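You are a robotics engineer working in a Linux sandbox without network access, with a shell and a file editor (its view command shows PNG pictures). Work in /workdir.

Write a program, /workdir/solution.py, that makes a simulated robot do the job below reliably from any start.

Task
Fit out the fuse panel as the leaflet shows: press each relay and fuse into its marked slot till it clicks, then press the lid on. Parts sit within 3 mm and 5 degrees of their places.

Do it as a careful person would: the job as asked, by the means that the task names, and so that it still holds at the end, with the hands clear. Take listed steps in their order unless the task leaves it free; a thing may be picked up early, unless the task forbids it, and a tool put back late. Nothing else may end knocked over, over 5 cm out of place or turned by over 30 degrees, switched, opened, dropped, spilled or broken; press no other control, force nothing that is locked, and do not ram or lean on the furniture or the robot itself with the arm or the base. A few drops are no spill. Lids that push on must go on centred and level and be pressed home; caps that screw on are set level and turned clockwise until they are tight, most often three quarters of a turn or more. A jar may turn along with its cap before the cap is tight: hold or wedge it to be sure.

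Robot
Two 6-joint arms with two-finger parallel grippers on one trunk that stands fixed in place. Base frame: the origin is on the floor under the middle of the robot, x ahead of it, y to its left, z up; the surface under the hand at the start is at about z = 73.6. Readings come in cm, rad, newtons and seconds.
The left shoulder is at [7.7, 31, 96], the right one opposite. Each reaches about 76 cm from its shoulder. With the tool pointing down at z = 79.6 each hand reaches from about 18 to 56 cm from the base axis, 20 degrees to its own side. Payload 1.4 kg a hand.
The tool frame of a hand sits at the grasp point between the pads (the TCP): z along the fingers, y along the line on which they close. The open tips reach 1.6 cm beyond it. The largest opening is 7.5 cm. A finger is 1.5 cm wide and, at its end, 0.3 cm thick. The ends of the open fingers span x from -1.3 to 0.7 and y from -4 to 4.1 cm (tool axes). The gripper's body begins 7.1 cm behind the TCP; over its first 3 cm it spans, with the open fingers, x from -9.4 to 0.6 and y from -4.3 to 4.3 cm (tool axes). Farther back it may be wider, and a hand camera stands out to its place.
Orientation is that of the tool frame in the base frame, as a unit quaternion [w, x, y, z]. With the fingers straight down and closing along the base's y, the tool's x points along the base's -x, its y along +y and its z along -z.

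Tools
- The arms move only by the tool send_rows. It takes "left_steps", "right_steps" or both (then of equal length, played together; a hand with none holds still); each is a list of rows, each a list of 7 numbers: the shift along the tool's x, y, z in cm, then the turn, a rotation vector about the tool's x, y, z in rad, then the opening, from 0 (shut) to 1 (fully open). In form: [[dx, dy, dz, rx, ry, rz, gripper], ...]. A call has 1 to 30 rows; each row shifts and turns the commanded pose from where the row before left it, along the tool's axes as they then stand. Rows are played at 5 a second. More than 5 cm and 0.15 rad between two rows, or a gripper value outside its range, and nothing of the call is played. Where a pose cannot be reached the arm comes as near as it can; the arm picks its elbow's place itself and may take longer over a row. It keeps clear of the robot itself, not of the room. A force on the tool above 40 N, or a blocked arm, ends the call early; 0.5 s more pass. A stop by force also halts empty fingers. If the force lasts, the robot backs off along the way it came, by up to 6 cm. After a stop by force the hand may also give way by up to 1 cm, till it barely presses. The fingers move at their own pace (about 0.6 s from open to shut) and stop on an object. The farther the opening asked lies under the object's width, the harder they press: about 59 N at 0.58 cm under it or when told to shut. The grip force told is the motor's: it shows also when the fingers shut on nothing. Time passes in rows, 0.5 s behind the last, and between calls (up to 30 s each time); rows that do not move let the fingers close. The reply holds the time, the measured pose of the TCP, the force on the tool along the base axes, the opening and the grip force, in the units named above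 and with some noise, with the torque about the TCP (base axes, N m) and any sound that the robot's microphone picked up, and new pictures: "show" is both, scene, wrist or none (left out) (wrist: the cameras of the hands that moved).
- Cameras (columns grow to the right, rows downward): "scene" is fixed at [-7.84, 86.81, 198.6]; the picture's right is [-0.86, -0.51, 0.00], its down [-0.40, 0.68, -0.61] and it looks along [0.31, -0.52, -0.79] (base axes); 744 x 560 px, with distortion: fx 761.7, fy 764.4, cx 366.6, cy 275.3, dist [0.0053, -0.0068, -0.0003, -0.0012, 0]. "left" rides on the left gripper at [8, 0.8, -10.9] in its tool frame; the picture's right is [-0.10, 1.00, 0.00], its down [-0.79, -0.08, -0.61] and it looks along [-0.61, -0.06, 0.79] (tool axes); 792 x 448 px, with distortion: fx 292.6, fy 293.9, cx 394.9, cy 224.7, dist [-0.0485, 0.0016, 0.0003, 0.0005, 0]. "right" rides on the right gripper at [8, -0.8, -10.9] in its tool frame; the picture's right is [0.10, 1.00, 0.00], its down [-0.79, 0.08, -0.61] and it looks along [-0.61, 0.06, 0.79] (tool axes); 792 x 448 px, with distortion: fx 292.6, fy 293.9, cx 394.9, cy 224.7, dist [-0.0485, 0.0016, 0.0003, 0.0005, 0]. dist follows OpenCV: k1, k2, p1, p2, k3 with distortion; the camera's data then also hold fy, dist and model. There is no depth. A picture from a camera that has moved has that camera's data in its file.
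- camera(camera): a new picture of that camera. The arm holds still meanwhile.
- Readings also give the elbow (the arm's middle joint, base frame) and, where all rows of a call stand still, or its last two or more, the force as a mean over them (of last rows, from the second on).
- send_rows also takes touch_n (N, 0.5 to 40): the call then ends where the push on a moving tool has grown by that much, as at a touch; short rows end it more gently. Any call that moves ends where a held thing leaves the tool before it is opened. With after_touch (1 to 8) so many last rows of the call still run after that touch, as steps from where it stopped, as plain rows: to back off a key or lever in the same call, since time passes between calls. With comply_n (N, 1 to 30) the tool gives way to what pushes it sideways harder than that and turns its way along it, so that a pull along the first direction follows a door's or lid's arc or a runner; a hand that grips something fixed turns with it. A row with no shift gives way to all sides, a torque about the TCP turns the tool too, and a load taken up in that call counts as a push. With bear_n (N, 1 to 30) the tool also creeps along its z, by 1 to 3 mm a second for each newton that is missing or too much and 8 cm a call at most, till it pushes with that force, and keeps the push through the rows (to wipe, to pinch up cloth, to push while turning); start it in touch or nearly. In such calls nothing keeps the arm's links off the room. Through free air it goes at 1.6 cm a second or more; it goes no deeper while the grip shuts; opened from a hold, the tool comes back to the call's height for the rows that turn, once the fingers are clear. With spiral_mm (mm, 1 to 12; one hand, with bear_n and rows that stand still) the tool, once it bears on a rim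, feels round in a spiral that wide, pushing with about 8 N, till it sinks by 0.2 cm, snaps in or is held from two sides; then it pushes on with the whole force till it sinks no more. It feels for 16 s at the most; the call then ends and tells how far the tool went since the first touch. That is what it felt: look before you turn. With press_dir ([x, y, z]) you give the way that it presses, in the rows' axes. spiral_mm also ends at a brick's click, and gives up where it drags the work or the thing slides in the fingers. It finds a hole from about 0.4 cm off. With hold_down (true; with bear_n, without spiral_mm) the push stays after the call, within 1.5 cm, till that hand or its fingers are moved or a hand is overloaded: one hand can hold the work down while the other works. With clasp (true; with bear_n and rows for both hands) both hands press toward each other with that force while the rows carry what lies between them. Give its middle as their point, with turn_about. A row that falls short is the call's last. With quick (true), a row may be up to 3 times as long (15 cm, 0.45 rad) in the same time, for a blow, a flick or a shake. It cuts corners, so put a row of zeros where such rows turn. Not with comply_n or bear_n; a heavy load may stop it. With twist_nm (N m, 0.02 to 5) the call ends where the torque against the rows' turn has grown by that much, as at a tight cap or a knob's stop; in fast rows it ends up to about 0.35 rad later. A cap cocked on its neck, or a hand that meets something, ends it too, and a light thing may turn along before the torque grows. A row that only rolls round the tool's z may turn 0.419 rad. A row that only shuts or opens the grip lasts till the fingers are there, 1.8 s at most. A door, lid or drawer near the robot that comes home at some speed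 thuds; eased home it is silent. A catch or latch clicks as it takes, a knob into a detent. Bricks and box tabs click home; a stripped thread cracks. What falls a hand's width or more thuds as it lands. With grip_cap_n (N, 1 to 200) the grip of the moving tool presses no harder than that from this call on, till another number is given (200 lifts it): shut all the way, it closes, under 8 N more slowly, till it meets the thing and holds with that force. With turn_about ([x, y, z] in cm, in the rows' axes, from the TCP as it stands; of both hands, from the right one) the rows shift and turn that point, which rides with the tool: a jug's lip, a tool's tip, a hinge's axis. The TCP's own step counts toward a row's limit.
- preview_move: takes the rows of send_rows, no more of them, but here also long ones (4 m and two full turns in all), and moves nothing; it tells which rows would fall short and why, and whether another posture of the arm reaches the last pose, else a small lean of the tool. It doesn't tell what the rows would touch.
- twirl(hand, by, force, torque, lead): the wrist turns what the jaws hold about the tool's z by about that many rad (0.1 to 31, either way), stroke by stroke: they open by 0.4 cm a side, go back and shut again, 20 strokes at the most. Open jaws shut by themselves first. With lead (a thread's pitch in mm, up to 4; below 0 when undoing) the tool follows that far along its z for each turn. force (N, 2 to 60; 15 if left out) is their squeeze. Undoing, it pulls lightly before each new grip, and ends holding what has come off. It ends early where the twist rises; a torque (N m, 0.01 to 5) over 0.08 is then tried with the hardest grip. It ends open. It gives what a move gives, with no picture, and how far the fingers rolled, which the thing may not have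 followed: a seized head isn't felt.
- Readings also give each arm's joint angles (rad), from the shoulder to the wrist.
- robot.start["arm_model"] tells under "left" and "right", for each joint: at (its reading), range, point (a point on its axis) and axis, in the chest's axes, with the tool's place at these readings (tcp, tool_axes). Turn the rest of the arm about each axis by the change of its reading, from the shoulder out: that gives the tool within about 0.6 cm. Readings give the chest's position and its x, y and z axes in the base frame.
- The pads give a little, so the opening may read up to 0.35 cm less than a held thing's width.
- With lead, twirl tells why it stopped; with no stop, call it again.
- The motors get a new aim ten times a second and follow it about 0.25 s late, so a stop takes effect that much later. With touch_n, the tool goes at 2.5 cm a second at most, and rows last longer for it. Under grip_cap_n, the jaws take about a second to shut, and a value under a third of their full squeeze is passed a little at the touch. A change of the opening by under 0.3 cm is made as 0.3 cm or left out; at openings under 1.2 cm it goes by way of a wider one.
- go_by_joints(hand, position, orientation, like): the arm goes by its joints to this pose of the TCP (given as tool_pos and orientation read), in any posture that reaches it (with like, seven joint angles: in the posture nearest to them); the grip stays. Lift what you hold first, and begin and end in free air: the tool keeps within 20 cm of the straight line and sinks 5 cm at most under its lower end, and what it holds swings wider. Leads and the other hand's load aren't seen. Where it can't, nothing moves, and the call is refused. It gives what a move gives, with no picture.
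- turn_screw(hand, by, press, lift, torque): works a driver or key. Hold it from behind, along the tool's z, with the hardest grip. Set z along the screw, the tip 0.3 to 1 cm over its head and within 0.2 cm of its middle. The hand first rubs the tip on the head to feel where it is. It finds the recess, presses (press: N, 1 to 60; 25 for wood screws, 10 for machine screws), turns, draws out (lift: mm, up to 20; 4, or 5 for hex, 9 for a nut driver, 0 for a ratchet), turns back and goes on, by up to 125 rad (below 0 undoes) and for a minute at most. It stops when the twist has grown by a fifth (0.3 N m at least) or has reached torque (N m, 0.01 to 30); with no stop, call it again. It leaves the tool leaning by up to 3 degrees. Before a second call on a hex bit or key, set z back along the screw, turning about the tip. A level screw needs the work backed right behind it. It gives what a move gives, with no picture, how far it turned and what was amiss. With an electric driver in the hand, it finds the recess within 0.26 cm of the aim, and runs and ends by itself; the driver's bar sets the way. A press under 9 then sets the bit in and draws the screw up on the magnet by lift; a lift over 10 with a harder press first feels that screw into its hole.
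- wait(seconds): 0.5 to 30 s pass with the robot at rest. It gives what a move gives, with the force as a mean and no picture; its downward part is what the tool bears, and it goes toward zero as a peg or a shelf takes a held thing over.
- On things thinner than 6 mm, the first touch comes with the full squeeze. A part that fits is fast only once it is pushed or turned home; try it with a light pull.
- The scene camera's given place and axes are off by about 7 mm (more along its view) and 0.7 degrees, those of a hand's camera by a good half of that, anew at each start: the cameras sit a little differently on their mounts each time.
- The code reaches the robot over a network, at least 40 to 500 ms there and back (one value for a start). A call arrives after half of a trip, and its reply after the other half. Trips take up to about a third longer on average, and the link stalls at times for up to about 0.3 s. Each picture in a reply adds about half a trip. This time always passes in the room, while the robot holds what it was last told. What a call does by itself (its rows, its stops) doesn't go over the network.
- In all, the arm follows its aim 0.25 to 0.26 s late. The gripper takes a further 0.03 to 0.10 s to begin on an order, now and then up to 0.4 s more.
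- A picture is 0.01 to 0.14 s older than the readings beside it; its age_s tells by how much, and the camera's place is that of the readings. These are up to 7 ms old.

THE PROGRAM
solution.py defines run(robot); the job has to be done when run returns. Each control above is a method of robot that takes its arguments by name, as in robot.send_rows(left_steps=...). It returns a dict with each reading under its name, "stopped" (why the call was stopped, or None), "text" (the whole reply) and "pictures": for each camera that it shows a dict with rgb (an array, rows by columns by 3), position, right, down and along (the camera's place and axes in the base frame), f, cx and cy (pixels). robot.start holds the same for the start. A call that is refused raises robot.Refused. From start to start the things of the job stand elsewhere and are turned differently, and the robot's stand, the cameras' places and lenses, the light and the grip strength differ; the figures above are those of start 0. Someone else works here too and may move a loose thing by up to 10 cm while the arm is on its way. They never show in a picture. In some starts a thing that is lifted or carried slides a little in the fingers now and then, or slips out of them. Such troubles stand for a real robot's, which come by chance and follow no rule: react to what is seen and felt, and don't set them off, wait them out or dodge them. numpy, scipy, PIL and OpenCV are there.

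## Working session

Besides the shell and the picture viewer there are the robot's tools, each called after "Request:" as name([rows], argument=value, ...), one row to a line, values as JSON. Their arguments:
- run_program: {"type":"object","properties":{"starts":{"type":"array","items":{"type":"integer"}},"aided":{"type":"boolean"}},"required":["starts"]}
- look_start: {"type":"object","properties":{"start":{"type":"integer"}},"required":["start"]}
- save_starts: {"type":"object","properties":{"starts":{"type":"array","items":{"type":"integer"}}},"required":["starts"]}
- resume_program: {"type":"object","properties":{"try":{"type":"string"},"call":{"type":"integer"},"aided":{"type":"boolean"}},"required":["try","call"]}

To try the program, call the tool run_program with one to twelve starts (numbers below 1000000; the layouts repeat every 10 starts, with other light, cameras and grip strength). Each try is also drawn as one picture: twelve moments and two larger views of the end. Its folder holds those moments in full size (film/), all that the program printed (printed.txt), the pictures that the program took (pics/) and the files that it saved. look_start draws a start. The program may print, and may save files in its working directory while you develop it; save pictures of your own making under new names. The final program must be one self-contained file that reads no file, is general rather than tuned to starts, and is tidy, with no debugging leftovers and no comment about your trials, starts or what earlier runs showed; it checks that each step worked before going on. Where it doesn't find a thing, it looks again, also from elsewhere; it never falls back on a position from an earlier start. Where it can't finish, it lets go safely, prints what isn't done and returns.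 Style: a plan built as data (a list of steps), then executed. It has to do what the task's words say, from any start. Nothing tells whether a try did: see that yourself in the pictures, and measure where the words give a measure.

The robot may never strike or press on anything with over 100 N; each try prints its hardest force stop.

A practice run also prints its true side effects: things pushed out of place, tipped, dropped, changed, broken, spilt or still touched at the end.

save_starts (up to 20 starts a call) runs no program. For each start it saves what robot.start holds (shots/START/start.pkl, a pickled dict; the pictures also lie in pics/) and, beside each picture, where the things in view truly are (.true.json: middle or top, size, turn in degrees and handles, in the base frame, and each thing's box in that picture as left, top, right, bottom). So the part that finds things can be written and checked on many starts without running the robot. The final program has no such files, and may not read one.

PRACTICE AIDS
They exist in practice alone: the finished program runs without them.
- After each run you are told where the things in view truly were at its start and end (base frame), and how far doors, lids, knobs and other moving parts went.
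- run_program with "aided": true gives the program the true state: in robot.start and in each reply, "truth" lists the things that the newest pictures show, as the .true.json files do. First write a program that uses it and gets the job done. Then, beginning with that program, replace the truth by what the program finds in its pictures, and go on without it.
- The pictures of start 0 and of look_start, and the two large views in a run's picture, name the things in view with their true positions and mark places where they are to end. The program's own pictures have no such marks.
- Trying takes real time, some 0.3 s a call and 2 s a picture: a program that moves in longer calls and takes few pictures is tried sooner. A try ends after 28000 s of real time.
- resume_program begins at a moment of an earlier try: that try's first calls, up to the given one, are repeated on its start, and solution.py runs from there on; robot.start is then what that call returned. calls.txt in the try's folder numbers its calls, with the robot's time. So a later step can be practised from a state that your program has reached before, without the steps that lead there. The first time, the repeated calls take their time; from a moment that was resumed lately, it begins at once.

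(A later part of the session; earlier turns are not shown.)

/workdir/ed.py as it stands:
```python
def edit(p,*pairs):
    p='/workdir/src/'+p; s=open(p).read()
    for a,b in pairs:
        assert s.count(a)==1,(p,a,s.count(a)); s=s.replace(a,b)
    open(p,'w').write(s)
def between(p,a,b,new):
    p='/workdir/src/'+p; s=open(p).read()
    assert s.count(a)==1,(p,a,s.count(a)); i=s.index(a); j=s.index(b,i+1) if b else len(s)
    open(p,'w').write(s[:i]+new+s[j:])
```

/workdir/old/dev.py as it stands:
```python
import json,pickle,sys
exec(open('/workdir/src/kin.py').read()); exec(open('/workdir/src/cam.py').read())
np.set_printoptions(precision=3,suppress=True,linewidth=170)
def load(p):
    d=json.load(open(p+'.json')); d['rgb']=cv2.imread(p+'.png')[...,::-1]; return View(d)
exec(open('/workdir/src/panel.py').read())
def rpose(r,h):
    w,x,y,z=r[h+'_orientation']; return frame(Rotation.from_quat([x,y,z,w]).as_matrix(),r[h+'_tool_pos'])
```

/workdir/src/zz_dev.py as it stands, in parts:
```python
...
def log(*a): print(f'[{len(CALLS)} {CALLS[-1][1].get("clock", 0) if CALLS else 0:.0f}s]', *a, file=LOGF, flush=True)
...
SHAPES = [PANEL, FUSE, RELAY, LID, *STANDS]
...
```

```bash
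cd /workdir && cat src/94_fitting.py src/99_run.py src/zz_dev.py; cat brief.py lg.sh build.py
```

```text
# ---------------------------------------------------------------- fitting

BEATS = np.arange(25)
ZIGZAG = np.transpose([0.36 * np.sin(BEATS * np.pi / 12), 0.24 * np.sin(BEATS * np.pi / 3) * np.minimum(1, (25 - BEATS) / 6)])
STIR = np.sqrt(np.sin(np.pi * BEATS / 24.001))[:, None] * heading(1.05 * BEATS)[:, :2]
# Each push: its force, how far the part is rocked, and how high above its seat the part may be after it.
PUSHES = [(8, 0, 1.05), (13, 0, 0.95), (18, 0, 0.85), (23, 0, 0.8), (27, 0, 0.7), (25, 0.06, 0.7), (25, -0.06, 0.7), (32, 0, 0)]


class Fitter(Handler):
    """Presses parts into their slots and the lid onto the panel."""

    def seen_seat(self, arm, view, seat):
        """The seat as the hand's own camera places it."""
        clear = view.clear.copy()
        boxes = [apply(thing.pose, thing.shape.corners[0] * 1.1) for thing in self.bench.things if thing.fitted]
        for box in (*boxes, *apply(view.tool @ arm.hold, arm.load.shape.corners + 0.1 * CORNERS)):
            fill_hull(clear, view.project(box), 0)
        local, share, information = self.marks.align(view, inverse(view.pose) @ self.panel.pose, clear)
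        prior = np.diag(np.array([0.3, 0.3, 0.2, 0.005, 0.005, 0.005]) ** -2)
        off = np.linalg.solve(information + prior, information @ difference(self.panel.pose, view.pose @ local))
        if share < 0.5 or length(off[:3]) > 1.2:
            return seat
        return nudge(self.panel.pose, off) @ inverse(self.panel.pose) @ seat

    def rub(self, arm, seat, shifts):
        """Slides the held thing about on the mouth of its seat. Gives the seat as it lies if the thing has caught in it."""
        point = apply(arm.hold, arm.load.shape.points[:, 2].min() * UP)
        mouth = raised(seat, SEAT_DEPTH) @ inverse(arm.hold)
        self.settle(arm, raised(mouth, 0.4), [0.2, 0.1, 0.2], 2)
        arm.stroke(shifted(mouth, shifts @ seat[:3, :2].T), -2.5 * UP, point)
        return shifted(seat, (apply(arm.pose_under(-2.5 * UP, point), point) - apply(mouth, point)) * [1, 1, 0])

    def bear_down(self, arm, seat, force):
        """Pushes the held thing toward the seat; gives how far it still is above it."""
        point = arm.hold[:3, 3]
        arm.ramp((arm.pushing(raised(seat, 0.6 * (force > 6)) @ inverse(arm.hold), -force * UP, point), 3))
        return apply(arm.pose_under(-force * UP, point), point)[2] - seat[2, 3]

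    def press_home(self, arm, seat):
        """Feels for the way in, then pushes harder and harder, as long as the thing sinks, till it clicks."""
        lid = arm.load.shape is LID
        for shifts in (0.5 * STIR, 0.8 * STIR, 1.1 * STIR) if lid else (ZIGZAG, 0.35 * STIR, -1.5 * ZIGZAG):
            found = self.rub(arm, seat, shifts)
            for force, tilt, highest in PUSHES:
                place = nudge(found, np.append([0, 0, 0], (0 if lid else tilt) * arm.hold[1, :3]))
                height = self.bear_down(arm, place, force)
                if arm.clicked or not -0.9 < height < (0.7 if lid else highest):
                    break
            self.bear_down(arm, place, 4)
            if arm.clicked:
                self.bear_down(arm, place, 0.5)
                return
        self.doubt(arm)
        raise Setback(f"the {arm.load.kind} does not click home")

    def doubt(self, arm):
        """A thing that twice would not go in may be the wrong way round: a relay by a quarter turn."""
        thing = arm.load
        thing.doubts += 1
        if thing.doubts > 1 and thing.shape is RELAY:
            thing.pose, arm.hold = thing.pose @ level_pose(np.pi / 2), arm.hold @ level_pose(np.pi / 2)
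        thing.lost = thing.doubts % 2 == 1

    def fit(self, move):
        """A thing that has slid in the fingers would sit askew, so it is put down to be taken afresh."""
        arm, thing, seat = move.arm, move.thing, move.goal
        self.pick(move)
        view, has_slid = self.bring(arm, seat, HOVER)
        if has_slid:
            return self.put_down(arm, self.plan_put_down(arm))
        arm.clicked = False
        try:
            self.press_home(arm, seat if thing.shape is LID else self.seen_seat(arm, view, seat))
        finally:
            if arm.clicked:
                thing.pose, thing.fitted = seat, True
                self.let_go(arm, 0.6)
                thing.fitted = arm.clicked
# ---------------------------------------------------------------- the job

ATTEMPTS = 20


class Worker(Fitter):
    """Does the steps of the job, planning anew after each move and each setback."""

    def __init__(self, robot):
        super().__init__(robot)
        self.upset = False

    def loose(self, kind=None):
        return [thing for thing in self.bench.things if thing.shape in (FUSE, RELAY, LID)
                and not thing.fitted and kind in (None, thing.kind)]

    def recover(self):
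        """Gets the hands empty and off the work."""
        for arm in self.arms:
            thing = arm.load
            if arm.adrift:
                arm.anchor()
            if thing and arm.width < 0.5:
                thing.pose = shifted(thing.pose, (arm.pose[:3, 3] - thing.place) * [1, 1, 0])
                thing.lost, arm.load = True, None
            if arm.load:
                self.rise(arm)
                self.put_down(arm, self.plan_put_down(arm))
            elif arm.pose[2, 3] < self.bench.level + 9:
                self.let_go(arm, FINGER_ROOM * (arm.opening < arm.width - 0.3))
        self.upset = any(arm.adrift for arm in self.arms)

    def persist(self, next_move):
        """Makes move after move, till there is no next one."""
        reason, self.failed = "it took too many moves", {arm: [] for arm in self.arms}
        for _ in range(ATTEMPTS):
            try:
                if self.upset:
                    self.recover()
                self.find_lost()
                move = next_move()
                if move is None:
                    return
                if np.isinf(move.cost):
                    reason = "it is out of sight or reach"
                    break
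                self.make(move)
            except Setback as setback:
                self.upset, reason = True, setback
        raise Setback(reason)

    def make(self, move):
        """Makes the move. The posture in which it fails is shunned from then on."""
        start = move.thing.pose
        try:
            getattr(self, move.action)(move)
        except Setback:
            self.failed[move.arm].append(move.arm.kin.solve((move.goal if move.arm.load else start) @ move.grasp))
            raise

    def find_lost(self):
        for thing in self.loose():
            if thing.lost:
                self.search(thing)

    def seat(self, row, column):
        return self.panel.pose @ frame(origin=slot_centre(row, column) + (FUSE if row else RELAY).half * UP)

    def gather(self):
        """Brings in the parts that could not be grasped where they lie once the panel is full."""
        full = Thing("parts", Shape(((0, 0, 1), (6, 10.5, 1.6))), self.panel.pose)

        def next_move():
            self.bench.things.append(full)
            awkward = [thing for thing in self.loose() if thing.shape is not LID
                       and np.isinf(self.grasp_effort(thing.shape, thing.pose[None], self.bench.without(thing)).min())]
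            self.bench.things.remove(full)
            for thing in sorted(awkward, key=lambda thing: min(length(thing.place - arm.kin.base) for arm in self.arms)):
                seat = self.seat(thing.shape is FUSE, 2)
                move = self.plan_carry(thing, seat, direct=False)
                move = move if np.isfinite(move.cost) else self.plan_drag(thing, seat)
                if np.isfinite(move.cost):
                    return move
            return None

        self.persist(next_move)

    def install(self, kind, seat):
        things = self.loose(kind)

        def next_move():
            if any(thing.fitted for thing in things):
                return None
            moves = [self.plan_carry(thing, seat) for thing in things]
            if all(np.isinf(move.cost) for move in moves):
                moves = [self.plan_drag(thing, seat) for thing in things]
            return min(moves, key=lambda move: move.cost, default=Move(np.inf))

        self.persist(next_move)

    def fill_slot(self, row, column):
        self.install(self.layout[row][column], self.seat(row, column))

    def close_lid(self):
        self.install("lid", raised(self.panel.pose, LID.half[2] - SEAT_DEPTH))

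    def withdraw(self):
        for arm in self.arms:
            self.park(arm)


PLAN = [
    ("find the panel", Worker.find_panel),
    ("look over the bench", Worker.survey),
    ("learn the arms' errors", Worker.learn_errors),
    ("find the parts", Worker.take_stock),
    ("bring the parts within reach", Worker.gather),
    *((f"fit {LEAFLET[row][column]} into slot {column + 1} of row {row + 1}", Worker.fill_slot, row, column)
      for row, column in np.ndindex(3, 5)),
    ("press the lid on", Worker.close_lid),
    ("take the hands away", Worker.withdraw),
]


def run(robot):
    worker = Worker(robot)
    for title, step, *arguments in PLAN:
        try:
            step(worker, *arguments)
        except Setback as setback:
            print(f"Not done: {title} ({setback}).")
# ---- DEV
cv2.setNumThreads(1)
import pickle, time, traceback, functools, os, glob, io
np.set_printoptions(precision=2, suppress=True, linewidth=220)
LOGF = open('log.txt', 'w')
CALLS = []; VIEWS = []; MOVES = []; W = None; TRUTH = {}; QUIET = []; SETBACKS = []
DEG = np.array([1, 1, 1, 57.3, 57.3, 57.3])
def log(*a): print(f'[{len(CALLS)} {CALLS[-1][1].get("clock", 0) if CALLS else 0:.0f}s]', *a, file=LOGF, flush=True)
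class Spy:
    def __init__(s, robot): s.r = robot; s.start = robot.start; s.Refused = robot.Refused
    def send_rows(s, **kw): return s.note(kw, s.r.send_rows(**kw))
    def go_by_joints(s, **kw): return s.note(kw, s.r.go_by_joints(**kw))
    def note(s, kw, r):
        CALLS.append((kw, {k: v for k, v in r.items() if k not in ('pictures', 'text')}))
        extra = [l for l in r['text'].split('\n') if not l.startswith(('left_', 'right_', 'chest', 'clock', 'left joints', 'right joints', 'stops so far'))]
        if r['stopped'] or extra: log('  !!', r['stopped'], extra)
        if os.path.exists('/workdir/STOP') or r['clock'] > s.start['clock'] + float(OPT.get('cap', 2400)) or len(SETBACKS) > int(OPT.get('setbacks', 20)): raise KeyboardInterrupt
        return r
    def __getattr__(s, n): return getattr(s.r, n)
def hook(cls, name, pre=False):
    def deco(f):
        old = globals()[name] if cls is None else getattr(cls, name)
        def safe(*a, **k):
            try: f(*a, **k)
            except Exception: log('hook', traceback.format_exc())
        @functools.wraps(old)
        def new(*a, **k):
            if pre: safe(*a, **k)
            r = old(*a, **k)
            if not pre: safe(r, *a, **k)
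            return r
        if cls is None: globals()[name] = new
        else: setattr(cls, name, new)
    return deco
after = hook
def before(cls, name): return hook(cls, name, True)
SHAPES = [PANEL, FUSE, RELAY, LID, *STANDS]
def lean_of(T): return round(np.degrees(np.arctan2(-T[2, 0], -T[2, 2])))
def true_near(p):
    T = [t for t in CALLS[-1][1].get('truth', []) if t['name'] in ('relay', 'maxi fuse', 'fuse panel lid')]
    t = min(T, key=lambda t: length(np.array(t['centre']) - p), default=None)
    return t and (t['centre'], t['yaw'], t['tilt'])
@after(View, '__init__')
def _(r, v, picture, arm):
    v.call = len(CALLS)
    v.rec = dict(call=v.call, arm=arm.name, trail=v.trail, width=v.width, errors=arm.errors.copy(), load=arm.load and arm.load.kind, hold=arm.hold, snaps=[],
                 things=W and [(t.kind, SHAPES.index(t.shape), t.pose, t.fitted) for t in W.bench.things])
    VIEWS.append(v.rec)
@after(None, 'snap')
def _(r, view, shape, guess, spread, reach=.45, held=False):
    if not W.views and not QUIET:
        view.rec['snaps'].append((SHAPES.index(shape), guess, spread, reach, held, *r))
        log('    snap', view.call, 'held' * held, difference(guess, r[0]) * DEG, f'{r[1]:.2f}')
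@after(Arm, 'play')
def _(r, arm, commands, **k): MOVES.append((len(CALLS), arm.name, np.array(commands), arm.joints))
@after(Observer, 'take_in')
def _(r, s, *a):
    off = np.array([difference(s.panel.pose, v.pose @ v.sighting[0]) for v in s.views if v.sighting]) * DEG
    log('calib', [sum(v.arm is a and bool(v.sighting) for v in s.views) for a in s.arms], s.panel.place, np.degrees(rotvec(s.panel.pose)[2:]), 'rms', np.sqrt((off ** 2).mean(0)))
@after(Finder, 'spot')
def _(r, s, t, *a, **k):
    QUIET.clear(); log('  spot', t.kind, np.array([r.colour, r.overall, r.clarity]), r.pose[:3, 3], Thing('', t.shape, r.pose).rest)
@before(Finder, 'spot')
def _(*a): QUIET.append(1)
@before(Worker, 'make')
def _(s, m):
    if m.thing: log('MOVE', m.action, m.thing.kind, m.arm.name, f'{m.cost:.1f}', 'lean', lean_of(m.thing.pose @ m.grasp), lean_of(m.goal @ m.grasp), 'X' * int(abs(m.grasp[1, 1]) < .5), m.thing.place, m.goal[:3, 3], 'rest', m.thing.rest)
@after(Handler, 'settle')
def _(r, s, arm, pose, *a): log('    settled', difference(pose, arm.pose) * DEG)
@after(Handler, 'pick')
def _(r, s, m): log('  picked', m.arm.width, difference(inverse(m.grasp), m.arm.hold) * DEG)
@after(Fitter, 'seen_seat')
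def _(r, s, arm, view, seat): log('  seat', difference(seat, r) * DEG)
@after(Fitter, 'rub')
def _(r, s, arm, seat, sh): log('  rub', difference(seat, r)[:2], true_near(seat[:3, 3]))
@after(Fitter, 'bear_down')
def _(r, s, arm, seat, force): log('  bear', force, f'{r:.2f}', difference(seat, arm.pose @ arm.hold) * DEG, arm.reply[arm.name + '_wrist_force'], true_near(seat[:3, 3]))
@after(Imprint, 'slide')
def _(r, s, view):
    view.rec['imprint'] = s.pivot
    if r is not None: log('  SLID', apply(r, s.pivot) - s.pivot, np.degrees(rotvec(r))[1:2])
@after(Setback, '__init__')
def _(r, e, *a): log('SETBACK', *a); SETBACKS.append(a)
NAMED = dict(PANEL=PANEL, FUSE=FUSE, RELAY=RELAY, LID=LID, S0=STANDS[0], S1=STANDS[1], **{k: v for k, v in globals().items() if isinstance(v, type) and v.__module__ == Arm.__module__})
class Saver(pickle.Pickler):
    def persistent_id(s, o):
        if isinstance(o, Spy): return 'robot'
        if isinstance(o, PanelPrint): return 'marks'
        if isinstance(o, (type, Shape)): return next((k for k, v in NAMED.items() if v is o), None)
class Loader(pickle.Unpickler):
    def persistent_load(s, k): return PanelPrint(LEAFLET) if k == 'marks' else NAMED[k]
def dump(robot): pickle.dump(dict(start=robot.start, calls=CALLS, views=VIEWS, moves=MOVES), open('log.pkl', 'wb'))
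def run(robot):
    global W
    t = time.time(); NAMED['robot'] = spy = Spy(robot); first = 0
    cache = f"/workdir/cache/{os.getcwd().split('start')[-1]}.pkl"
    try:
        if OPT.get('state') or (OPT.get('cache') and os.path.exists(cache)):
            first, W = Loader(open(OPT.get('state') or cache, 'rb')).load()
            if not OPT.get('state'):
                for a in W.arms: a.joints = a.command = a.nominal.rest; a.take(robot.start); a.opening = FULL_OPENING
        else: W = Worker(spy)
        if 1:
          for i, (title, step, *arguments) in enumerate(PLAN):
            if i >= max(first, 4) and 'experiment' in globals(): experiment(W); break
            if i < first or ('steps' in OPT and i >= 4 and i not in eval(OPT['steps'])): continue
            if i >= 4:
                Saver(open(f'state{i}_{len(CALLS)}.pkl', 'wb')).dump((i, W)); dump(robot)
            log('STEP', i, title)
            try: getattr(W, step.__name__)(*arguments)
            except Setback as e: log('NOT DONE', title, e); print('NOT DONE', title, e)
            if i == 3: Saver(open(cache, 'wb')).dump((4, W))
    except BaseException: log(traceback.format_exc()); print(traceback.format_exc()[-400:])
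    log('END real', round(time.time() - t), 'cpu', round(time.process_time()), 'MB', __import__('resource').getrusage(0).ru_maxrss >> 10)
    dump(robot)
"""brief.py run [starts]: one line per step"""
import sys,glob,re
for f in sorted(glob.glob(f'/workdir/runs/{sys.argv[1]}_start*/log.txt'),key=lambda f:int(f.split('start')[1].split('/')[0])):
    s=f.split('start')[1].split('/')[0]
    if sys.argv[2:] and s not in sys.argv[2:]: continue
    out=f'== {s}:'; last=None
    for l in open(f):
        m=re.match(r'\[(\d+) (\d+)s\] +(\S+) ?(.*)',l)
        if not m:
            if re.match(r'\w*(Error|Interrupt|Refused)',l): out+=' '+l.strip()[:100]
            continue
        c,t,k,r=m.groups()
        if k=='STEP' and int(r.split()[0])>3: out+=f' |{r.split()[0]}'
        if k=='MOVE': out+=' '+r[0]+('L' if 'left' in r else 'R')
        if k=='rub': out+='~'
        if k=='SLID': out+='(slid)'
        if k=='!!' and 'heard' in r: out+=''.join('*' if x=='snap' else f'({x})' for x in re.findall(r'heard: ([a-z, ]+)',r))
        if k=='SETBACK':
            r=r.replace('the ','')[:60]; out+=f' [{c} {r}]' if r!=last or not out.endswith((']','+')) else '+'; last=r
        if k=='NOT': out+=' NOTDONE'
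        if k=='END': out+=f' END {t}s {r}'
    print(out)
#!/bin/bash
# lg.sh run_start from to
awk -v a=$2 -v b=$3 '{c=substr($1,2)+0} c>=a && c<=b' /workdir/runs/$1/log.txt | sed 's/  */ /g; s/ [0-9]*s\]/]/' | cut -c1-${4:-150}
import sys,glob
files=[f for f in sorted(glob.glob('/workdir/src/[0-9]*.py'))]+[a for a in sys.argv[1:] if a.endswith('.py')]
parts=[open(f).read().strip('\n') for f in files]
if 'dev' in sys.argv: parts+=['OPT = '+repr(dict(a.split('=') for a in sys.argv if '=' in a)),open('/workdir/src/zz_dev.py').read()]
s='\n\n\n'.join(parts)+'\n'
compile(s,'solution.py','exec'); open('/workdir/solution.py','w').write(s); print(len(s.splitlines()),'lines')
```

```bash
cd /workdir && python3 brief.py 019; python3 drags.py 019 | tail -60; cat drags.py
```

```text
== 2: |4 dL ValueError: The truth value of an array with more than one element is ambiguous. Use a.any() or a.al ValueError: The truth value of an array with more than one element is ambiguous. Use a.any() or a.al dL ValueError: The truth value of an array with more than one element is ambiguous. Use a.any() or a.al [50 50 A is not where it was] dL ValueError: The truth value of an array with more than one element is ambiguous. Use a.any() or a.al ValueError: The truth value of an array with more than one element is ambiguous. Use a.any() or a.al dL ValueError: The truth value of an array with more than one element is ambiguous. Use a.any() or a.al ValueError: The truth value of an array with more than one element is ambiguous. Use a.any() or a.al dR ValueError: The truth value of an array with more than one element is ambiguous. Use a.any() or a.al ValueError: The truth value of an array with more than one element is ambiguous. Use a.any() or a.al [83 60 A is not where it was] dR ValueError: The truth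 value of an array with more than one element is ambiguous. Use a.any() or a.al ValueError: The truth value of an array with more than one element is ambiguous. Use a.any() or a.al dL ValueError: The truth value of an array with more than one element is ambiguous. Use a.any() or a.al ValueError: The truth value of an array with more than one element is ambiguous. Use a.any() or a.al [106 50 A is not where it was] dL ValueError: The truth value of an array with more than one element is ambiguous. Use a.any() or a.al ValueError: The truth value of an array with more than one element is ambiguous. Use a.any() or a.al [120 50 A is not where it was] dL ValueError: The truth value of an array with more than one element is ambiguous. Use a.any() or a.al ValueError: The truth value of an array with more than one element is ambiguous. Use a.any() or a.al [134 50 A is not where it was] |5 cR ValueError: The truth value of an array with more than one element is ambiguous. Use a.any() or a.al ValueError: The truth value of an array with more than one element is ambiguous. Use a.any() or a.al ValueError: The truth value of an array with more than one element is ambiguous. Use a.any() or a.al fL ValueError: The truth value of an array with more than one element is ambiguous. Use a.any() or a.al ValueError: The truth value of an array with more than one element is ambiguous. Use a.any() or a.al ValueError: The truth value of an array with more than one element is ambiguous. Use a.any() or a.al [157 left arm stopped: stopped in row 6 (left hand): held thing l] cR ValueError: The truth value of an array with more than one element is ambiguous. Use a.any() or a.al ValueError: The truth value of an array with more than one element is ambiguous. Use a.any() or a.al ValueError: The truth value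 of an array with more than one element is ambiguous. Use a.any() or a.al fL ValueError: The truth value of an array with more than one element is ambiguous. Use a.any() or a.al ValueError: The truth value of an array with more than one element is ambiguous. Use a.any() or a.al ValueError: The truth value of an array with more than one element is ambiguous. Use a.any() or a.al~~~* |6 cR ValueError: The truth value of an array with more than one element is ambiguous. Use a.any() or a.al ValueError: The truth value of an array with more than one element is ambiguous. Use a.any() or a.al ValueError: The truth value of an array with more than one element is ambiguous. Use a.any() or a.al fL ValueError: The truth value of an array with more than one element is ambiguous. Use a.any() or a.al ValueError: The truth value of an array with more than one element is ambiguous. Use a.any() or a.al ValueError: The truth value of an array with more than one element is ambiguous. Use a.any() or a.al~~~* |7 fR ValueError: The truth value of an array with more than one element is ambiguous. Use a.any() or a.al ValueError: The truth value of an array with more than one element is ambiguous. Use a.any() or a.al ValueError: The truth value of an array with more than one element is ambiguous. Use a.any() or a.al(slid) fR ValueError: The truth value of an array with more than one element is ambiguous. Use a.any() or a.al ValueError: The truth value of an array with more than one element is ambiguous. Use a.any() or a.al ValueError: The truth value of an array with more than one element is ambiguous. Use a.any() or a.al(slid) fR ValueError: The truth value of an array with more than one element is ambiguous. Use a.any() or a.al ValueError: The truth value of an array with more than one element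 is ambiguous. Use a.any() or a.al ValueError: The truth value of an array with more than one element is ambiguous. Use a.any() or a.al~~~* |8 fR ValueError: The truth value of an array with more than one element is ambiguous. Use a.any() or a.al~* |9 cR ValueError: The truth value of an array with more than one element is ambiguous. Use a.any() or a.al ValueError: The truth value of an array with more than one element is ambiguous. Use a.any() or a.al ValueError: The truth value of an array with more than one element is ambiguous. Use a.any() or a.al fR ValueError: The truth value of an array with more than one element is ambiguous. Use a.any() or a.al ValueError: The truth value of an array with more than one element is ambiguous. Use a.any() or a.al ValueError: The truth value of an array with more than one element is ambiguous. Use a.any() or a.al~* |10 cR ValueError: The truth value of an array with more than one element is ambiguous. Use a.any() or a.al ValueError: The truth value of an array with more than one element is ambiguous. Use a.any() or a.al ValueError: The truth value of an array with more than one element is ambiguous. Use a.any() or a.al fL ValueError: The truth value of an array with more than one element is ambiguous. Use a.any() or a.al ValueError: The truth value of an array with more than one element is ambiguous. Use a.any() or a.al ValueError: The truth value of an array with more than one element is ambiguous. Use a.any() or a.al~* |11 cL ValueError: The truth value of an array with more than one element is ambiguous. Use a.any() or a.al ValueError: The truth value of an array with more than one element is ambiguous. Use a.any() or a.al ValueError: The truth value of an array with more than one element is ambiguous. Use a.any() or a.al fR ValueError: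 The truth value of an array with more than one element is ambiguous. Use a.any() or a.al ValueError: The truth value of an array with more than one element is ambiguous. Use a.any() or a.al ValueError: The truth value of an array with more than one element is ambiguous. Use a.any() or a.al~* |12 cL ValueError: The truth value of an array with more than one element is ambiguous. Use a.any() or a.al ValueError: The truth value of an array with more than one element is ambiguous. Use a.any() or a.al ValueError: The truth value of an array with more than one element is ambiguous. Use a.any() or a.al fL ValueError: The truth value of an array with more than one element is ambiguous. Use a.any() or a.al ValueError: The truth value of an array with more than one element is ambiguous. Use a.any() or a.al ValueError: The truth value of an array with more than one element is ambiguous. Use a.any() or a.al~* |13 cL ValueError: The truth value of an array with more than one element is ambiguous. Use a.any() or a.al [427 40 A is not where it was] cL ValueError: The truth value of an array with more than one element is ambiguous. Use a.any() or a.al ValueError: The truth value of an array with more than one element is ambiguous. Use a.any() or a.al ValueError: The truth value of an array with more than one element is ambiguous. Use a.any() or a.al fL ValueError: The truth value of an array with more than one element is ambiguous. Use a.any() or a.al ValueError: The truth value of an array with more than one element is ambiguous. Use a.any() or a.al ValueError: The truth value of an array with more than one element is ambiguous. Use a.any() or a.al~* |14 cR ValueError: The truth value of an array with more than one element is ambiguous. Use a.any() or a.al ValueError: The truth value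 of an array with more than one element is ambiguous. Use a.any() or a.al fR ValueError: The truth value of an array with more than one element is ambiguous. Use a.any() or a.al ValueError: The truth value of an array with more than one element is ambiguous. Use a.any() or a.al ValueError: The truth value of an array with more than one element is ambiguous. Use a.any() or a.al~* |15 fL ValueError: The truth value of an array with more than one element is ambiguous. Use a.any() or a.al ValueError: The truth value of an array with more than one element is ambiguous. Use a.any() or a.al ValueError: The truth value of an array with more than one element is ambiguous. Use a.any() or a.al~* |16 cL ValueError: The truth value of an array with more than one element is ambiguous. Use a.any() or a.al ValueError: The truth value of an array with more than one element is ambiguous. Use a.any() or a.al ValueError: The truth value of an array with more than one element is ambiguous. Use a.any() or a.al fL ValueError: The truth value of an array with more than one element is ambiguous. Use a.any() or a.al ValueError: The truth value of an array with more than one element is ambiguous. Use a.any() or a.al ValueError: The truth value of an array with more than one element is ambiguous. Use a.any() or a.al~* |17 cL ValueError: The truth value of an array with more than one element is ambiguous. Use a.any() or a.al ValueError: The truth value of an array with more than one element is ambiguous. Use a.any() or a.al ValueError: The truth value of an array with more than one element is ambiguous. Use a.any() or a.al fR ValueError: The truth value of an array with more than one element is ambiguous. Use a.any() or a.al ValueError: The truth value of an array with more than one element is ambiguous.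 Use a.any() or a.al ValueError: The truth value of an array with more than one element is ambiguous. Use a.any() or a.al~* |18 cL ValueError: The truth value of an array with more than one element is ambiguous. Use a.any() or a.al ValueError: The truth value of an array with more than one element is ambiguous. Use a.any() or a.al [567 something keeps fingers from 50 A] cL ValueError: The truth value of an array with more than one element is ambiguous. Use a.any() or a.al ValueError: The truth value of an array with more than one element is ambiguous. Use a.any() or a.al ValueError: The truth value of an array with more than one element is ambiguous. Use a.any() or a.al fR ValueError: The truth value of an array with more than one element is ambiguous. Use a.any() or a.al [587 50 A is not where it was] fR ValueError: The truth value of an array with more than one element is ambiguous. Use a.any() or a.al ValueError: The truth value of an array with more than one element is ambiguous. Use a.any() or a.al ValueError: The truth value of an array with more than one element is ambiguous. Use a.any() or a.al~* |19 cL ValueError: The truth value of an array with more than one element is ambiguous. Use a.any() or a.al ValueError: The truth value of an array with more than one element is ambiguous. Use a.any() or a.al ValueError: The truth value of an array with more than one element is ambiguous. Use a.any() or a.al fL ValueError: The truth value of an array with more than one element is ambiguous. Use a.any() or a.al ValueError: The truth value of an array with more than one element is ambiguous. Use a.any() or a.al ValueError: The truth value of an array with more than one element is ambiguous. Use a.any() or a.al~* |20 fR ValueError: The truth value of an array with more than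 one element is ambiguous. Use a.any() or a.al ValueError: The truth value of an array with more than one element is ambiguous. Use a.any() or a.al~* |21 END 1722s real 1927 cpu 99 MB 370
== 5: |4 cR ValueError: The truth value of an array with more than one element is ambiguous. Use a.any() or a.al ValueError: The truth value of an array with more than one element is ambiguous. Use a.any() or a.al ValueError: The truth value of an array with more than one element is ambiguous. Use a.any() or a.al dL ValueError: The truth value of an array with more than one element is ambiguous. Use a.any() or a.al ValueError: The truth value of an array with more than one element is ambiguous. Use a.any() or a.al |5 cL ValueError: The truth value of an array with more than one element is ambiguous. Use a.any() or a.al ValueError: The truth value of an array with more than one element is ambiguous. Use a.any() or a.al ValueError: The truth value of an array with more than one element is ambiguous. Use a.any() or a.al fL ValueError: The truth value of an array with more than one element is ambiguous. Use a.any() or a.al ValueError: The truth value of an array with more than one element is ambiguous. Use a.any() or a.al ValueError: The truth value of an array with more than one element is ambiguous. Use a.any() or a.al(slid) fL ValueError: The truth value of an array with more than one element is ambiguous. Use a.any() or a.al ValueError: The truth value of an array with more than one element is ambiguous. Use a.any() or a.al ValueError: The truth value of an array with more than one element is ambiguous. Use a.any() or a.al~* |6 cR ValueError: The truth value of an array with more than one element is ambiguous. Use a.any() or a.al ValueError: The truth value of an array with more than one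 element is ambiguous. Use a.any() or a.al ValueError: The truth value of an array with more than one element is ambiguous. Use a.any() or a.al fR ValueError: The truth value of an array with more than one element is ambiguous. Use a.any() or a.al ValueError: The truth value of an array with more than one element is ambiguous. Use a.any() or a.al ValueError: The truth value of an array with more than one element is ambiguous. Use a.any() or a.al(slid) fR ValueError: The truth value of an array with more than one element is ambiguous. Use a.any() or a.al ValueError: The truth value of an array with more than one element is ambiguous. Use a.any() or a.al ValueError: The truth value of an array with more than one element is ambiguous. Use a.any() or a.al~* |7 cR ValueError: The truth value of an array with more than one element is ambiguous. Use a.any() or a.al ValueError: The truth value of an array with more than one element is ambiguous. Use a.any() or a.al ValueError: The truth value of an array with more than one element is ambiguous. Use a.any() or a.al cR ValueError: The truth value of an array with more than one element is ambiguous. Use a.any() or a.al ValueError: The truth value of an array with more than one element is ambiguous. Use a.any() or a.al ValueError: The truth value of an array with more than one element is ambiguous. Use a.any() or a.al fR ValueError: The truth value of an array with more than one element is ambiguous. Use a.any() or a.al ValueError: The truth value of an array with more than one element is ambiguous. Use a.any() or a.al ValueError: The truth value of an array with more than one element is ambiguous. Use a.any() or a.al(slid) fR ValueError: The truth value of an array with more than one element is ambiguous. Use a.any() or a.al ValueError: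 The truth value of an array with more than one element is ambiguous. Use a.any() or a.al ValueError: The truth value of an array with more than one element is ambiguous. Use a.any() or a.al~* |8 cL ValueError: The truth value of an array with more than one element is ambiguous. Use a.any() or a.al ValueError: The truth value of an array with more than one element is ambiguous. Use a.any() or a.al ValueError: The truth value of an array with more than one element is ambiguous. Use a.any() or a.al fR ValueError: The truth value of an array with more than one element is ambiguous. Use a.any() or a.al ValueError: The truth value of an array with more than one element is ambiguous. Use a.any() or a.al ValueError: The truth value of an array with more than one element is ambiguous. Use a.any() or a.al(slid) fR ValueError: The truth value of an array with more than one element is ambiguous. Use a.any() or a.al ValueError: The truth value of an array with more than one element is ambiguous. Use a.any() or a.al ValueError: The truth value of an array with more than one element is ambiguous. Use a.any() or a.al~* |9 cR ValueError: The truth value of an array with more than one element is ambiguous. Use a.any() or a.al ValueError: The truth value of an array with more than one element is ambiguous. Use a.any() or a.al ValueError: The truth value of an array with more than one element is ambiguous. Use a.any() or a.al cR ValueError: The truth value of an array with more than one element is ambiguous. Use a.any() or a.al ValueError: The truth value of an array with more than one element is ambiguous. Use a.any() or a.al ValueError: The truth value of an array with more than one element is ambiguous. Use a.any() or a.al fR ValueError: The truth value of an array with more than one element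 is ambiguous. Use a.any() or a.al ValueError: The truth value of an array with more than one element is ambiguous. Use a.any() or a.al ValueError: The truth value of an array with more than one element is ambiguous. Use a.any() or a.al~* |10 fL ValueError: The truth value of an array with more than one element is ambiguous. Use a.any() or a.al ValueError: The truth value of an array with more than one element is ambiguous. Use a.any() or a.al ValueError: The truth value of an array with more than one element is ambiguous. Use a.any() or a.al~* |11 cR ValueError: The truth value of an array with more than one element is ambiguous. Use a.any() or a.al ValueError: The truth value of an array with more than one element is ambiguous. Use a.any() or a.al ValueError: The truth value of an array with more than one element is ambiguous. Use a.any() or a.al fR ValueError: The truth value of an array with more than one element is ambiguous. Use a.any() or a.al ValueError: The truth value of an array with more than one element is ambiguous. Use a.any() or a.al ValueError: The truth value of an array with more than one element is ambiguous. Use a.any() or a.al~* |12 fL ValueError: The truth value of an array with more than one element is ambiguous. Use a.any() or a.al ValueError: The truth value of an array with more than one element is ambiguous. Use a.any() or a.al ValueError: The truth value of an array with more than one element is ambiguous. Use a.any() or a.al~* |13 cL ValueError: The truth value of an array with more than one element is ambiguous. Use a.any() or a.al ValueError: The truth value of an array with more than one element is ambiguous. Use a.any() or a.al ValueError: The truth value of an array with more than one element is ambiguous. Use a.any() or a.al fR ValueError: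 The truth value of an array with more than one element is ambiguous. Use a.any() or a.al ValueError: The truth value of an array with more than one element is ambiguous. Use a.any() or a.al ValueError: The truth value of an array with more than one element is ambiguous. Use a.any() or a.al~ [365 right arm stopped: stopped in row 3 (right hand): arm was bl] [367 right arm stopped: stopped in row 6 (right hand): force on t]+(slid) fR ValueError: The truth value of an array with more than one element is ambiguous. Use a.any() or a.al ValueError: The truth value of an array with more than one element is ambiguous. Use a.any() or a.al ValueError: The truth value of an array with more than one element is ambiguous. Use a.any() or a.al~* |14 cL ValueError: The truth value of an array with more than one element is ambiguous. Use a.any() or a.al ValueError: The truth value of an array with more than one element is ambiguous. Use a.any() or a.al fR ValueError: The truth value of an array with more than one element is ambiguous. Use a.any() or a.al ValueError: The truth value of an array with more than one element is ambiguous. Use a.any() or a.al ValueError: The truth value of an array with more than one element is ambiguous. Use a.any() or a.al~~* |15 fL ValueError: The truth value of an array with more than one element is ambiguous. Use a.any() or a.al ValueError: The truth value of an array with more than one element is ambiguous. Use a.any() or a.al ValueError: The truth value of an array with more than one element is ambiguous. Use a.any() or a.al~* |16 cL ValueError: The truth value of an array with more than one element is ambiguous. Use a.any() or a.al ValueError: The truth value of an array with more than one element is ambiguous. Use a.any() or a.al ValueError: The truth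 value of an array with more than one element is ambiguous. Use a.any() or a.al fR ValueError: The truth value of an array with more than one element is ambiguous. Use a.any() or a.al ValueError: The truth value of an array with more than one element is ambiguous. Use a.any() or a.al ValueError: The truth value of an array with more than one element is ambiguous. Use a.any() or a.al~* |17 cL ValueError: The truth value of an array with more than one element is ambiguous. Use a.any() or a.al [473 30 A is not where it was] cL ValueError: The truth value of an array with more than one element is ambiguous. Use a.any() or a.al ValueError: The truth value of an array with more than one element is ambiguous. Use a.any() or a.al [483 something keeps fingers from 30 A] cL ValueError: The truth value of an array with more than one element is ambiguous. Use a.any() or a.al ValueError: The truth value of an array with more than one element is ambiguous. Use a.any() or a.al [495 something keeps fingers from 30 A] cL ValueError: The truth value of an array with more than one element is ambiguous. Use a.any() or a.al ValueError: The truth value of an array with more than one element is ambiguous. Use a.any() or a.al ValueError: The truth value of an array with more than one element is ambiguous. Use a.any() or a.al fR ValueError: The truth value of an array with more than one element is ambiguous. Use a.any() or a.al [516 30 A is not where it was] fR ValueError: The truth value of an array with more than one element is ambiguous. Use a.any() or a.al ValueError: The truth value of an array with more than one element is ambiguous. Use a.any() or a.al ValueError: The truth value of an array with more than one element is ambiguous. Use a.any() or a.al~* |18 cL ValueError: The truth value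 of an array with more than one element is ambiguous. Use a.any() or a.al ValueError: The truth value of an array with more than one element is ambiguous. Use a.any() or a.al ValueError: The truth value of an array with more than one element is ambiguous. Use a.any() or a.al fL ValueError: The truth value of an array with more than one element is ambiguous. Use a.any() or a.al ValueError: The truth value of an array with more than one element is ambiguous. Use a.any() or a.al ValueError: The truth value of an array with more than one element is ambiguous. Use a.any() or a.al~* |19 cL ValueError: The truth value of an array with more than one element is ambiguous. Use a.any() or a.al ValueError: The truth value of an array with more than one element is ambiguous. Use a.any() or a.al fR ValueError: The truth value of an array with more than one element is ambiguous. Use a.any() or a.al ValueError: The truth value of an array with more than one element is ambiguous. Use a.any() or a.al ValueError: The truth value of an array with more than one element is ambiguous. Use a.any() or a.al~* |20 fR ValueError: The truth value of an array with more than one element is ambiguous. Use a.any() or a.al ValueError: The truth value of an array with more than one element is ambiguous. Use a.any() or a.al~* |21 END 1478s real 1723 cpu 94 MB 367
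< truncated lines 3-10 >
...an one element is ambiguous. Use a.any() or a.al ValueError: The truth value of an array with more than one element is ambiguous. Use a.any() or a.al fL ValueError: The truth value of an array with more than one element is ambiguous. Use a.any() or a.al ValueError: The truth value of an array with more than one element is ambiguous. Use a.any() or a.al ValueError: The truth value of an array with more than one element is ambiguous. Use a.any() or a.al~* |17 cL ValueError: The truth value of an array with more than one element is ambiguous. Use a.any() or a.al ValueError: The truth value of an array with more than one element is ambiguous. Use a.any() or a.al [478 fingers missed 30 A] dL ValueError: The truth value of an array with more than one element is ambiguous. Use a.any() or a.al ValueError: The truth value of an array with more than one element is ambiguous. Use a.any() or a.al [493 30 A is not where it was] dL ValueError: The truth value of an array with more than one element is ambiguous. Use a.any() or a.al ValueError: The truth value of an array with more than one element is ambiguous. Use a.any() or a.al [516 30 A is not where it was] dL ValueError: The truth value of an array with more than one element is ambiguous. Use a.any() or a.al ValueError: The truth value of an array with more than one element is ambiguous. Use a.any() or a.al [543 30 A is not where it was] dL ValueError: The truth value of an array with more than one element is ambiguous. Use a.any() or a.al ValueError: The truth value of an array with more than one element is ambiguous. Use a.any() or a.al [558 30 A is not where it was] dL ValueError: The truth value of an array with more than one element is ambiguous. Use a.any() or a.al ValueError: The truth value of an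 array with more than one element is ambiguous. Use a.any() or a.al [583 30 A is not where it was] dL ValueError: The truth value of an array with more than one element is ambiguous. Use a.any() or a.al ValueError: The truth value of an array with more than one element is ambiguous. Use a.any() or a.al [607 30 A is not where it was] dL ValueError: The truth value of an array with more than one element is ambiguous. Use a.any() or a.al ValueError: The truth value of an array with more than one element is ambiguous. Use a.any() or a.al [633 30 A is not where it was] dL ValueError: The truth value of an array with more than one element is ambiguous. Use a.any() or a.al ValueError: The truth value of an array with more than one element is ambiguous. Use a.any() or a.al [659 30 A is not where it was] KeyboardInterrupt END 1900s real 1950 cpu 132 MB 371
11 40  60 A left 8 [-0.63 -0.   -0.77] plan [-4.95 -4.95] tip [0.08 0.2  0.06] moved [[0.0, 0.0, 0.0]] rel -98
11 49  40 A right  [-0.59 -0.41 -0.7 ] plan [ -7.   -12.12] tip [0.12 0.12 0.18] moved [[0.0, 0.0, 0.0]] rel -151
11 64  40 A right  [-0.56 -0.   -0.83] plan [ -7.   -12.13] tip [0.04 0.19 0.07] moved [[0.0, 0.0, 0.0]] rel -145
11 73  40 A left 6 [-0.28 -0.73 -0.62] plan [-7.   12.12] tip [ 0.05 -0.16  0.16] moved [[0.0, 0.0, 0.0]] rel 75
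019_start11 tilts [0, 0, 1, 1, 1, 0, 0, 0, 0, 1, 0, 0, 0, 0, 0]
14 42  60 A left 6 [-0.56 -0.   -0.83] plan [-7.   12.12] tip [ 0.09 -0.37  0.09] moved [[0.0, 0.0, 0.0]] rel -54
14 50  FAN right 6 [-0.64 -0.02 -0.76] plan [  0. -14.] tip [-0.04  0.03 -0.03] moved [[0.0, 0.0, 0.0]] rel -14
14 98  FAN right 1 [-0.72 -0.   -0.69] plan [  0. -14.] tip [0.06 0.11 0.14] moved [[0.0, 0.0, 0.0]] rel 29
14 107  FAN right 1 [-0.72 -0.   -0.7 ] plan [-5.   -8.66] tip [0.09 0.09 0.12] moved [[0.0, 0.0, 0.0]] rel 35
14 495  lid right 4 [-0.65  0.   -0.76] plan [ -7.   -12.12] tip [0.03 0.13 0.04] moved [[0.0, 0.0, 0.0]] rel 35
14 508  lid right 4 [-0.66 -0.   -0.75] plan [ -7.   -12.13] tip [0.05 0.08 0.01] moved [[0.0, 0.0, 0.0]] rel 35
14 518  lid right 4 [-0.66  0.02 -0.75] plan [ -7.   -12.12] tip [0.04 0.08 0.04] moved [[0.0, 0.0, 0.0]] rel 35
14 528  lid right 4 [-0.65  0.02 -0.76] plan [ -7.   -12.13] tip [0.03 0.05 0.02] moved [[0.0, 0.0, 0.0]] rel 35
from dev import *
import re
for f in sorted(glob.glob(f'runs/{sys.argv[1]}_start*/log.txt')):
  run=f.split('/')[1]; o=load(run); L=open(f).read().split('\n')
  def near(c,p):
    T=[t for t in o.d['calls'][c-1][1].get('truth',[]) if t['name'] in('relay','maxi fuse')]
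    return min(T,key=lambda t:length(true_pose(t)[0]-p))
  for i,l in enumerate(L):
    if 'MOVE drag' in l:
        c0=int(l[1:].split()[0]); a,b=[np.array(x.split(),float) for x in re.findall(r'\[([-\d. ]+)\]',l)[-2:]]
        ms=[m for m in o.d['moves'] if m[0]>c0]; rec=[r for r in o.d['views'] if r['call']>c0]
        ms=[m for m in ms if rec[0]['call']<m[0]<=rec[1]['call']]
        if len(ms)<4: continue
        arm=view(o,rec[0]).arm; P=[]
        for m in ms[-4:-2]:
            arm.joints=m[3]; T=arm.pose; tips=apply(T,TIP_CORNERS); P.append(tips[tips[:,2].argmin()])
        t0=near(ms[-4][0],a); old=[t['centre'] for t in o.d['calls'][ms[-4][0]-1][1]['truth'] if t is not t0]
        t1=[t for t in o.d['calls'][ms[-3][0]-1][1]['truth'] if t['centre'] not in old]
        print(run[9:],c0,l.split('drag')[1][:12],T[2,:3],'plan',(b-a)[:2],'tip',P[1]-P[0],'moved',[(true_pose(t)[0]-true_pose(t0)[0]).round(1).tolist() for t in t1],'rel',round((np.degrees(true_pose(t0)[1]-np.arctan2(*(b-a)[1::-1]))+180)%360-180))
  T={}
  for kw,r in o.d['calls']:
    for t in r.get('truth',[]):
        if t['name'] in('relay','maxi fuse') and t['centre'][2]>77.5 and min(r['left_grip_force'],0)+max(r['left_grip_force'],r['right_grip_force'])<5: T[tuple(np.round(np.array(t['centre'][:2])/2))]=t['tilt']
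  print(run,'tilts',list(T.values()))Traceback (most recent call last):
  File "/workdir/drags.py", line 17, in <module>
    t0=near(ms[-4][0],a); old=[t['centre'] for t in o.d['calls'][ms[-4][0]-1][1]['truth'] if t is not t0]
  File "/workdir/drags.py", line 7, in near
    return min(T,key=lambda t:length(true_pose(t)[0]-p))
ValueError: min() iterable argument is empty
```

```bash
cd /workdir && python3 - <<'E'
from ed import *
edit('zz_dev.py',("view.rec['snaps'].append((SHAPES.index(shape), guess,","view.rec['snaps'].append((next(i for i, s in enumerate(SHAPES) if any((b == shape).all() for b in s.boxes)), guess,"))
import glob,re
for f in glob.glob('runs/019_*/log.txt'):
    s=open(f).read()
    s=re.sub(r'\[\d+ \d+s\] hook Traceback.*?a\.all\(\)\n\n','',s,flags=re.S)
    open(f,'w').write(s)
s=open('brief.py').read().replace("print(out)","print(out[:2500])"); open('brief.py','w').write(s)
E
python3 brief.py 019
```

```text
== 2: |4 dL dL [50 50 A is not where it was] dL dL dR [83 60 A is not where it was] dR dL [106 50 A is not where it was] dL [120 50 A is not where it was] dL [134 50 A is not where it was] |5 cR fL [157 left arm stopped: stopped in row 6 (left hand): held thing l] cR fL~~~* |6 cR fL~~~* |7 fR(slid) fR(slid) fR~~~* |8 fR~* |9 cR fR~* |10 cR fL~* |11 cL fR~* |12 cL fL~* |13 cL [427 40 A is not where it was] cL fL~* |14 cR fR~* |15 fL~* |16 cL fL~* |17 cL fR~* |18 cL [567 something keeps fingers from 50 A] cL fR [587 50 A is not where it was] fR~* |19 cL fL~* |20 fR~* |21 END 1722s real 1927 cpu 99 MB 370
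== 5: |4 cR dL |5 cL fL(slid) fL~* |6 cR fR(slid) fR~* |7 cR cR fR(slid) fR~* |8 cL fR(slid) fR~* |9 cR cR fR~* |10 fL~* |11 cR fR~* |12 fL~* |13 cL fR~ [365 right arm stopped: stopped in row 3 (right hand): arm was bl] [367 right arm stopped: stopped in row 6 (right hand): force on t]+(slid) fR~* |14 cL fR~~* |15 fL~* |16 cL fR~* |17 cL [473 30 A is not where it was] cL [483 something keeps fingers from 30 A] cL [495 something keeps fingers from 30 A] cL fR [516 30 A is not where it was] fR~* |18 cL fL~* |19 cL fR~* |20 fR~* |21 END 1478s real 1723 cpu 94 MB 367
== 6: |4 dR [44 20 A is not where it was] dL cR dR dR [89 40 A is not where it was] dL dL |5 cR cL fR~* |6 cR cR fR~* |7 cR fR~* |8 fR~* |9 cR fR~* |10 fR~* |11 fR [283 something keeps fingers from 40 A] cR fR~* |12 fL~* |13 cR fR~* |14 cL fR~* |15 cR fL~* |16 fR~* |17 cL fR~~~ [474 30 A does not click home](slid) fR~* |18 cL fR~~~ [536 50 A does not click home] fR~* |19 cR fR~ [590 right arm stopped: out of reach] [592 right arm stopped: stopped in row 5 (right hand): force on t] [606 20 A is not in sight]++ KeyboardInterrupt END 1902s real 2027 cpu 104 MB 359
== 11: |4 dL dR [59 40 A is not where it was] dR dL [83 40 A is not where it was] |5 cR cL fL~* |6 cR cR fR~~~ [169 FAN does not click home] fR~~~* |7 fR~* |8 fR~* |9 cR fR~* |10 cL fL~* |11 cR fR~* |12 cR fR~* |13 cL fR~* |14 cL fR~* |15 fL [411 20 A is not where it was] fL~* |16 cL fL~* |17 cL fL~* |18 cL fR~* |19 fL~* |20 fR~* |21 END 1429s real 1675 cpu 87 MB 370
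== 14: |4 dL dR [60 FAN is not where it was] |5 cR fL~* |6 dR dR [114 it is out of sight or reach] NOTDONE |7 fL~~~ [136 MAIN does not click home] fL~* |8 cR fL~~* |9 cL cR fL(slid)(slid) fL~~~* |10 cL fL~* |11 cL fL~* |12 fL~* |13 cL fL~* |14 cL fL~* |15 fL~* |16 cL fL~* [421 left arm stopped: out of reach] |17 cL fL~* |18 fL~* |19 cL fL~* |20 dR dR dR dR dR cR [554 fingers missed lid] dR dR dR dR dR dR dR dR dR dR dR KeyboardInterrupt END 1902s real 2041 cpu 132 MB 367
== 18: |4 cR dL dL [69 20 A is not where it was] cL dL [94 60 A is not where it was] dL dL [117 50 A is not where it was] dL |5 fL~* |6 cL fL~* |7 [174 it is out of sight or reach] NOTDONE |8 fR~* |9 cR fR~* |10 cL fR~* |11 fR~* |12 fL~* |13 cL fR~* |14 cL fR~* |15 fL~* |16 cR fL~* |17 cL fR~* |18 cL fR~* |19 fL~* |20 fR [461 lid is not where it was] fR~* |21 END 1279s real 1437 cpu 98 MB 367
== 19: |4 dL cL dL [75 FAN is not where it was] dL |5 cR fL~~~ [125 FAN does not click home] fL~~~* |6 cL(slid) fL~* |7 cR fL~~~ [248 MAIN does not click home] fL(slid) fL~~~ [295 MAIN does not click home] fL~~~ [324 MAIN does not click home] fL~~~ [357 MAIN does not click home] fL~~~ [386 MAIN does not click home] fL~~~ [420 MAIN does not click home] fL~~~ [449 MAIN does not click home] fL~~~ [483 MAIN does not click home] fL~~~ [512 MAIN does not click home] fL~~~ [544 MAIN does not click home] cL fL~~~ [585 MAIN does not click home] fL~~~ [623 MAIN does not click home] fL(slid) fL(slid) fL~ KeyboardInterrupt END 1901s real 2165 cpu 100 MB 366
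== 20: |4 dR dL [58 20 A is not where it was] dL dR |5 cR fR~* |6 cR cR fR~* |7 cR cR fR~* |8 cR cR fR~~* |9 cR cR fR~* |10 cR fR~* |11 cR fR~* |12 cL fR~* |13 cL fR~* |14 cL fR~* |15 cL fR~* |16 cR fR~* |17 cL fR~* |18 cL fR~* |19 cL fR~* |20 fR~ [573 right arm stopped: stopped in row 3 (right hand): arm was bl] fR~* |21 END 1597s real 1835 cpu 93 MB 378
== 43: |4 dL dL dR cR dL [86 30 A is not where it was] dL [101 30 A is not where it was] dL [115 30 A is not where it was] dL cL dR [149 50 A is not where it was] dR dL cL dL [191 40 A is not where it was] |5 cR fL~* |6 cR fR~* |7 fR~* |8 cR(slid) fR~~* |9 cR cR fR~* |10 cL fR~* |11 cL fR~* |12 fL~* |13 cL fR~* |14 cL fR [463 60 A is not where it was] fR~* |15 fL~* |16 cL fL~* |17 fR~* |18 cR fR~* |19 fR~* |20 fR~* |21 END 1763s real 1918 cpu 102 MB 375
== 57: |4 dL dL [54 30 A is not where it was] dL [81 30 A is not where it was] dL [96 30 A is not where it was] dL [102 50 A is not where it was] dL |5 cR fL~* |6 [144 it is out of sight or reach] NOTDONE |7 cR cR fL~* |8 cR cL cR fR~* |9 cR cL cR fR~* |10 cL fL~* |11 fL~* |12 cL fL~* |13 cL fR~* |14 cL fR~* |15 cL fL~* |16 cL fL~* |17 cL [478 fingers missed 30 A] dL [493 30 A is not where it was] dL [516 30 A is not where it was] dL [543 30 A is not where it was] dL [558 30 A is not where it was] dL [583 30 A is not where it was] dL [607 30 A is not where it was] dL [633 30 A is not where it was] dL [659 30 A is not where it was] KeyboardInterrupt END 1900s real 1950 cpu 132 MB 371
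```

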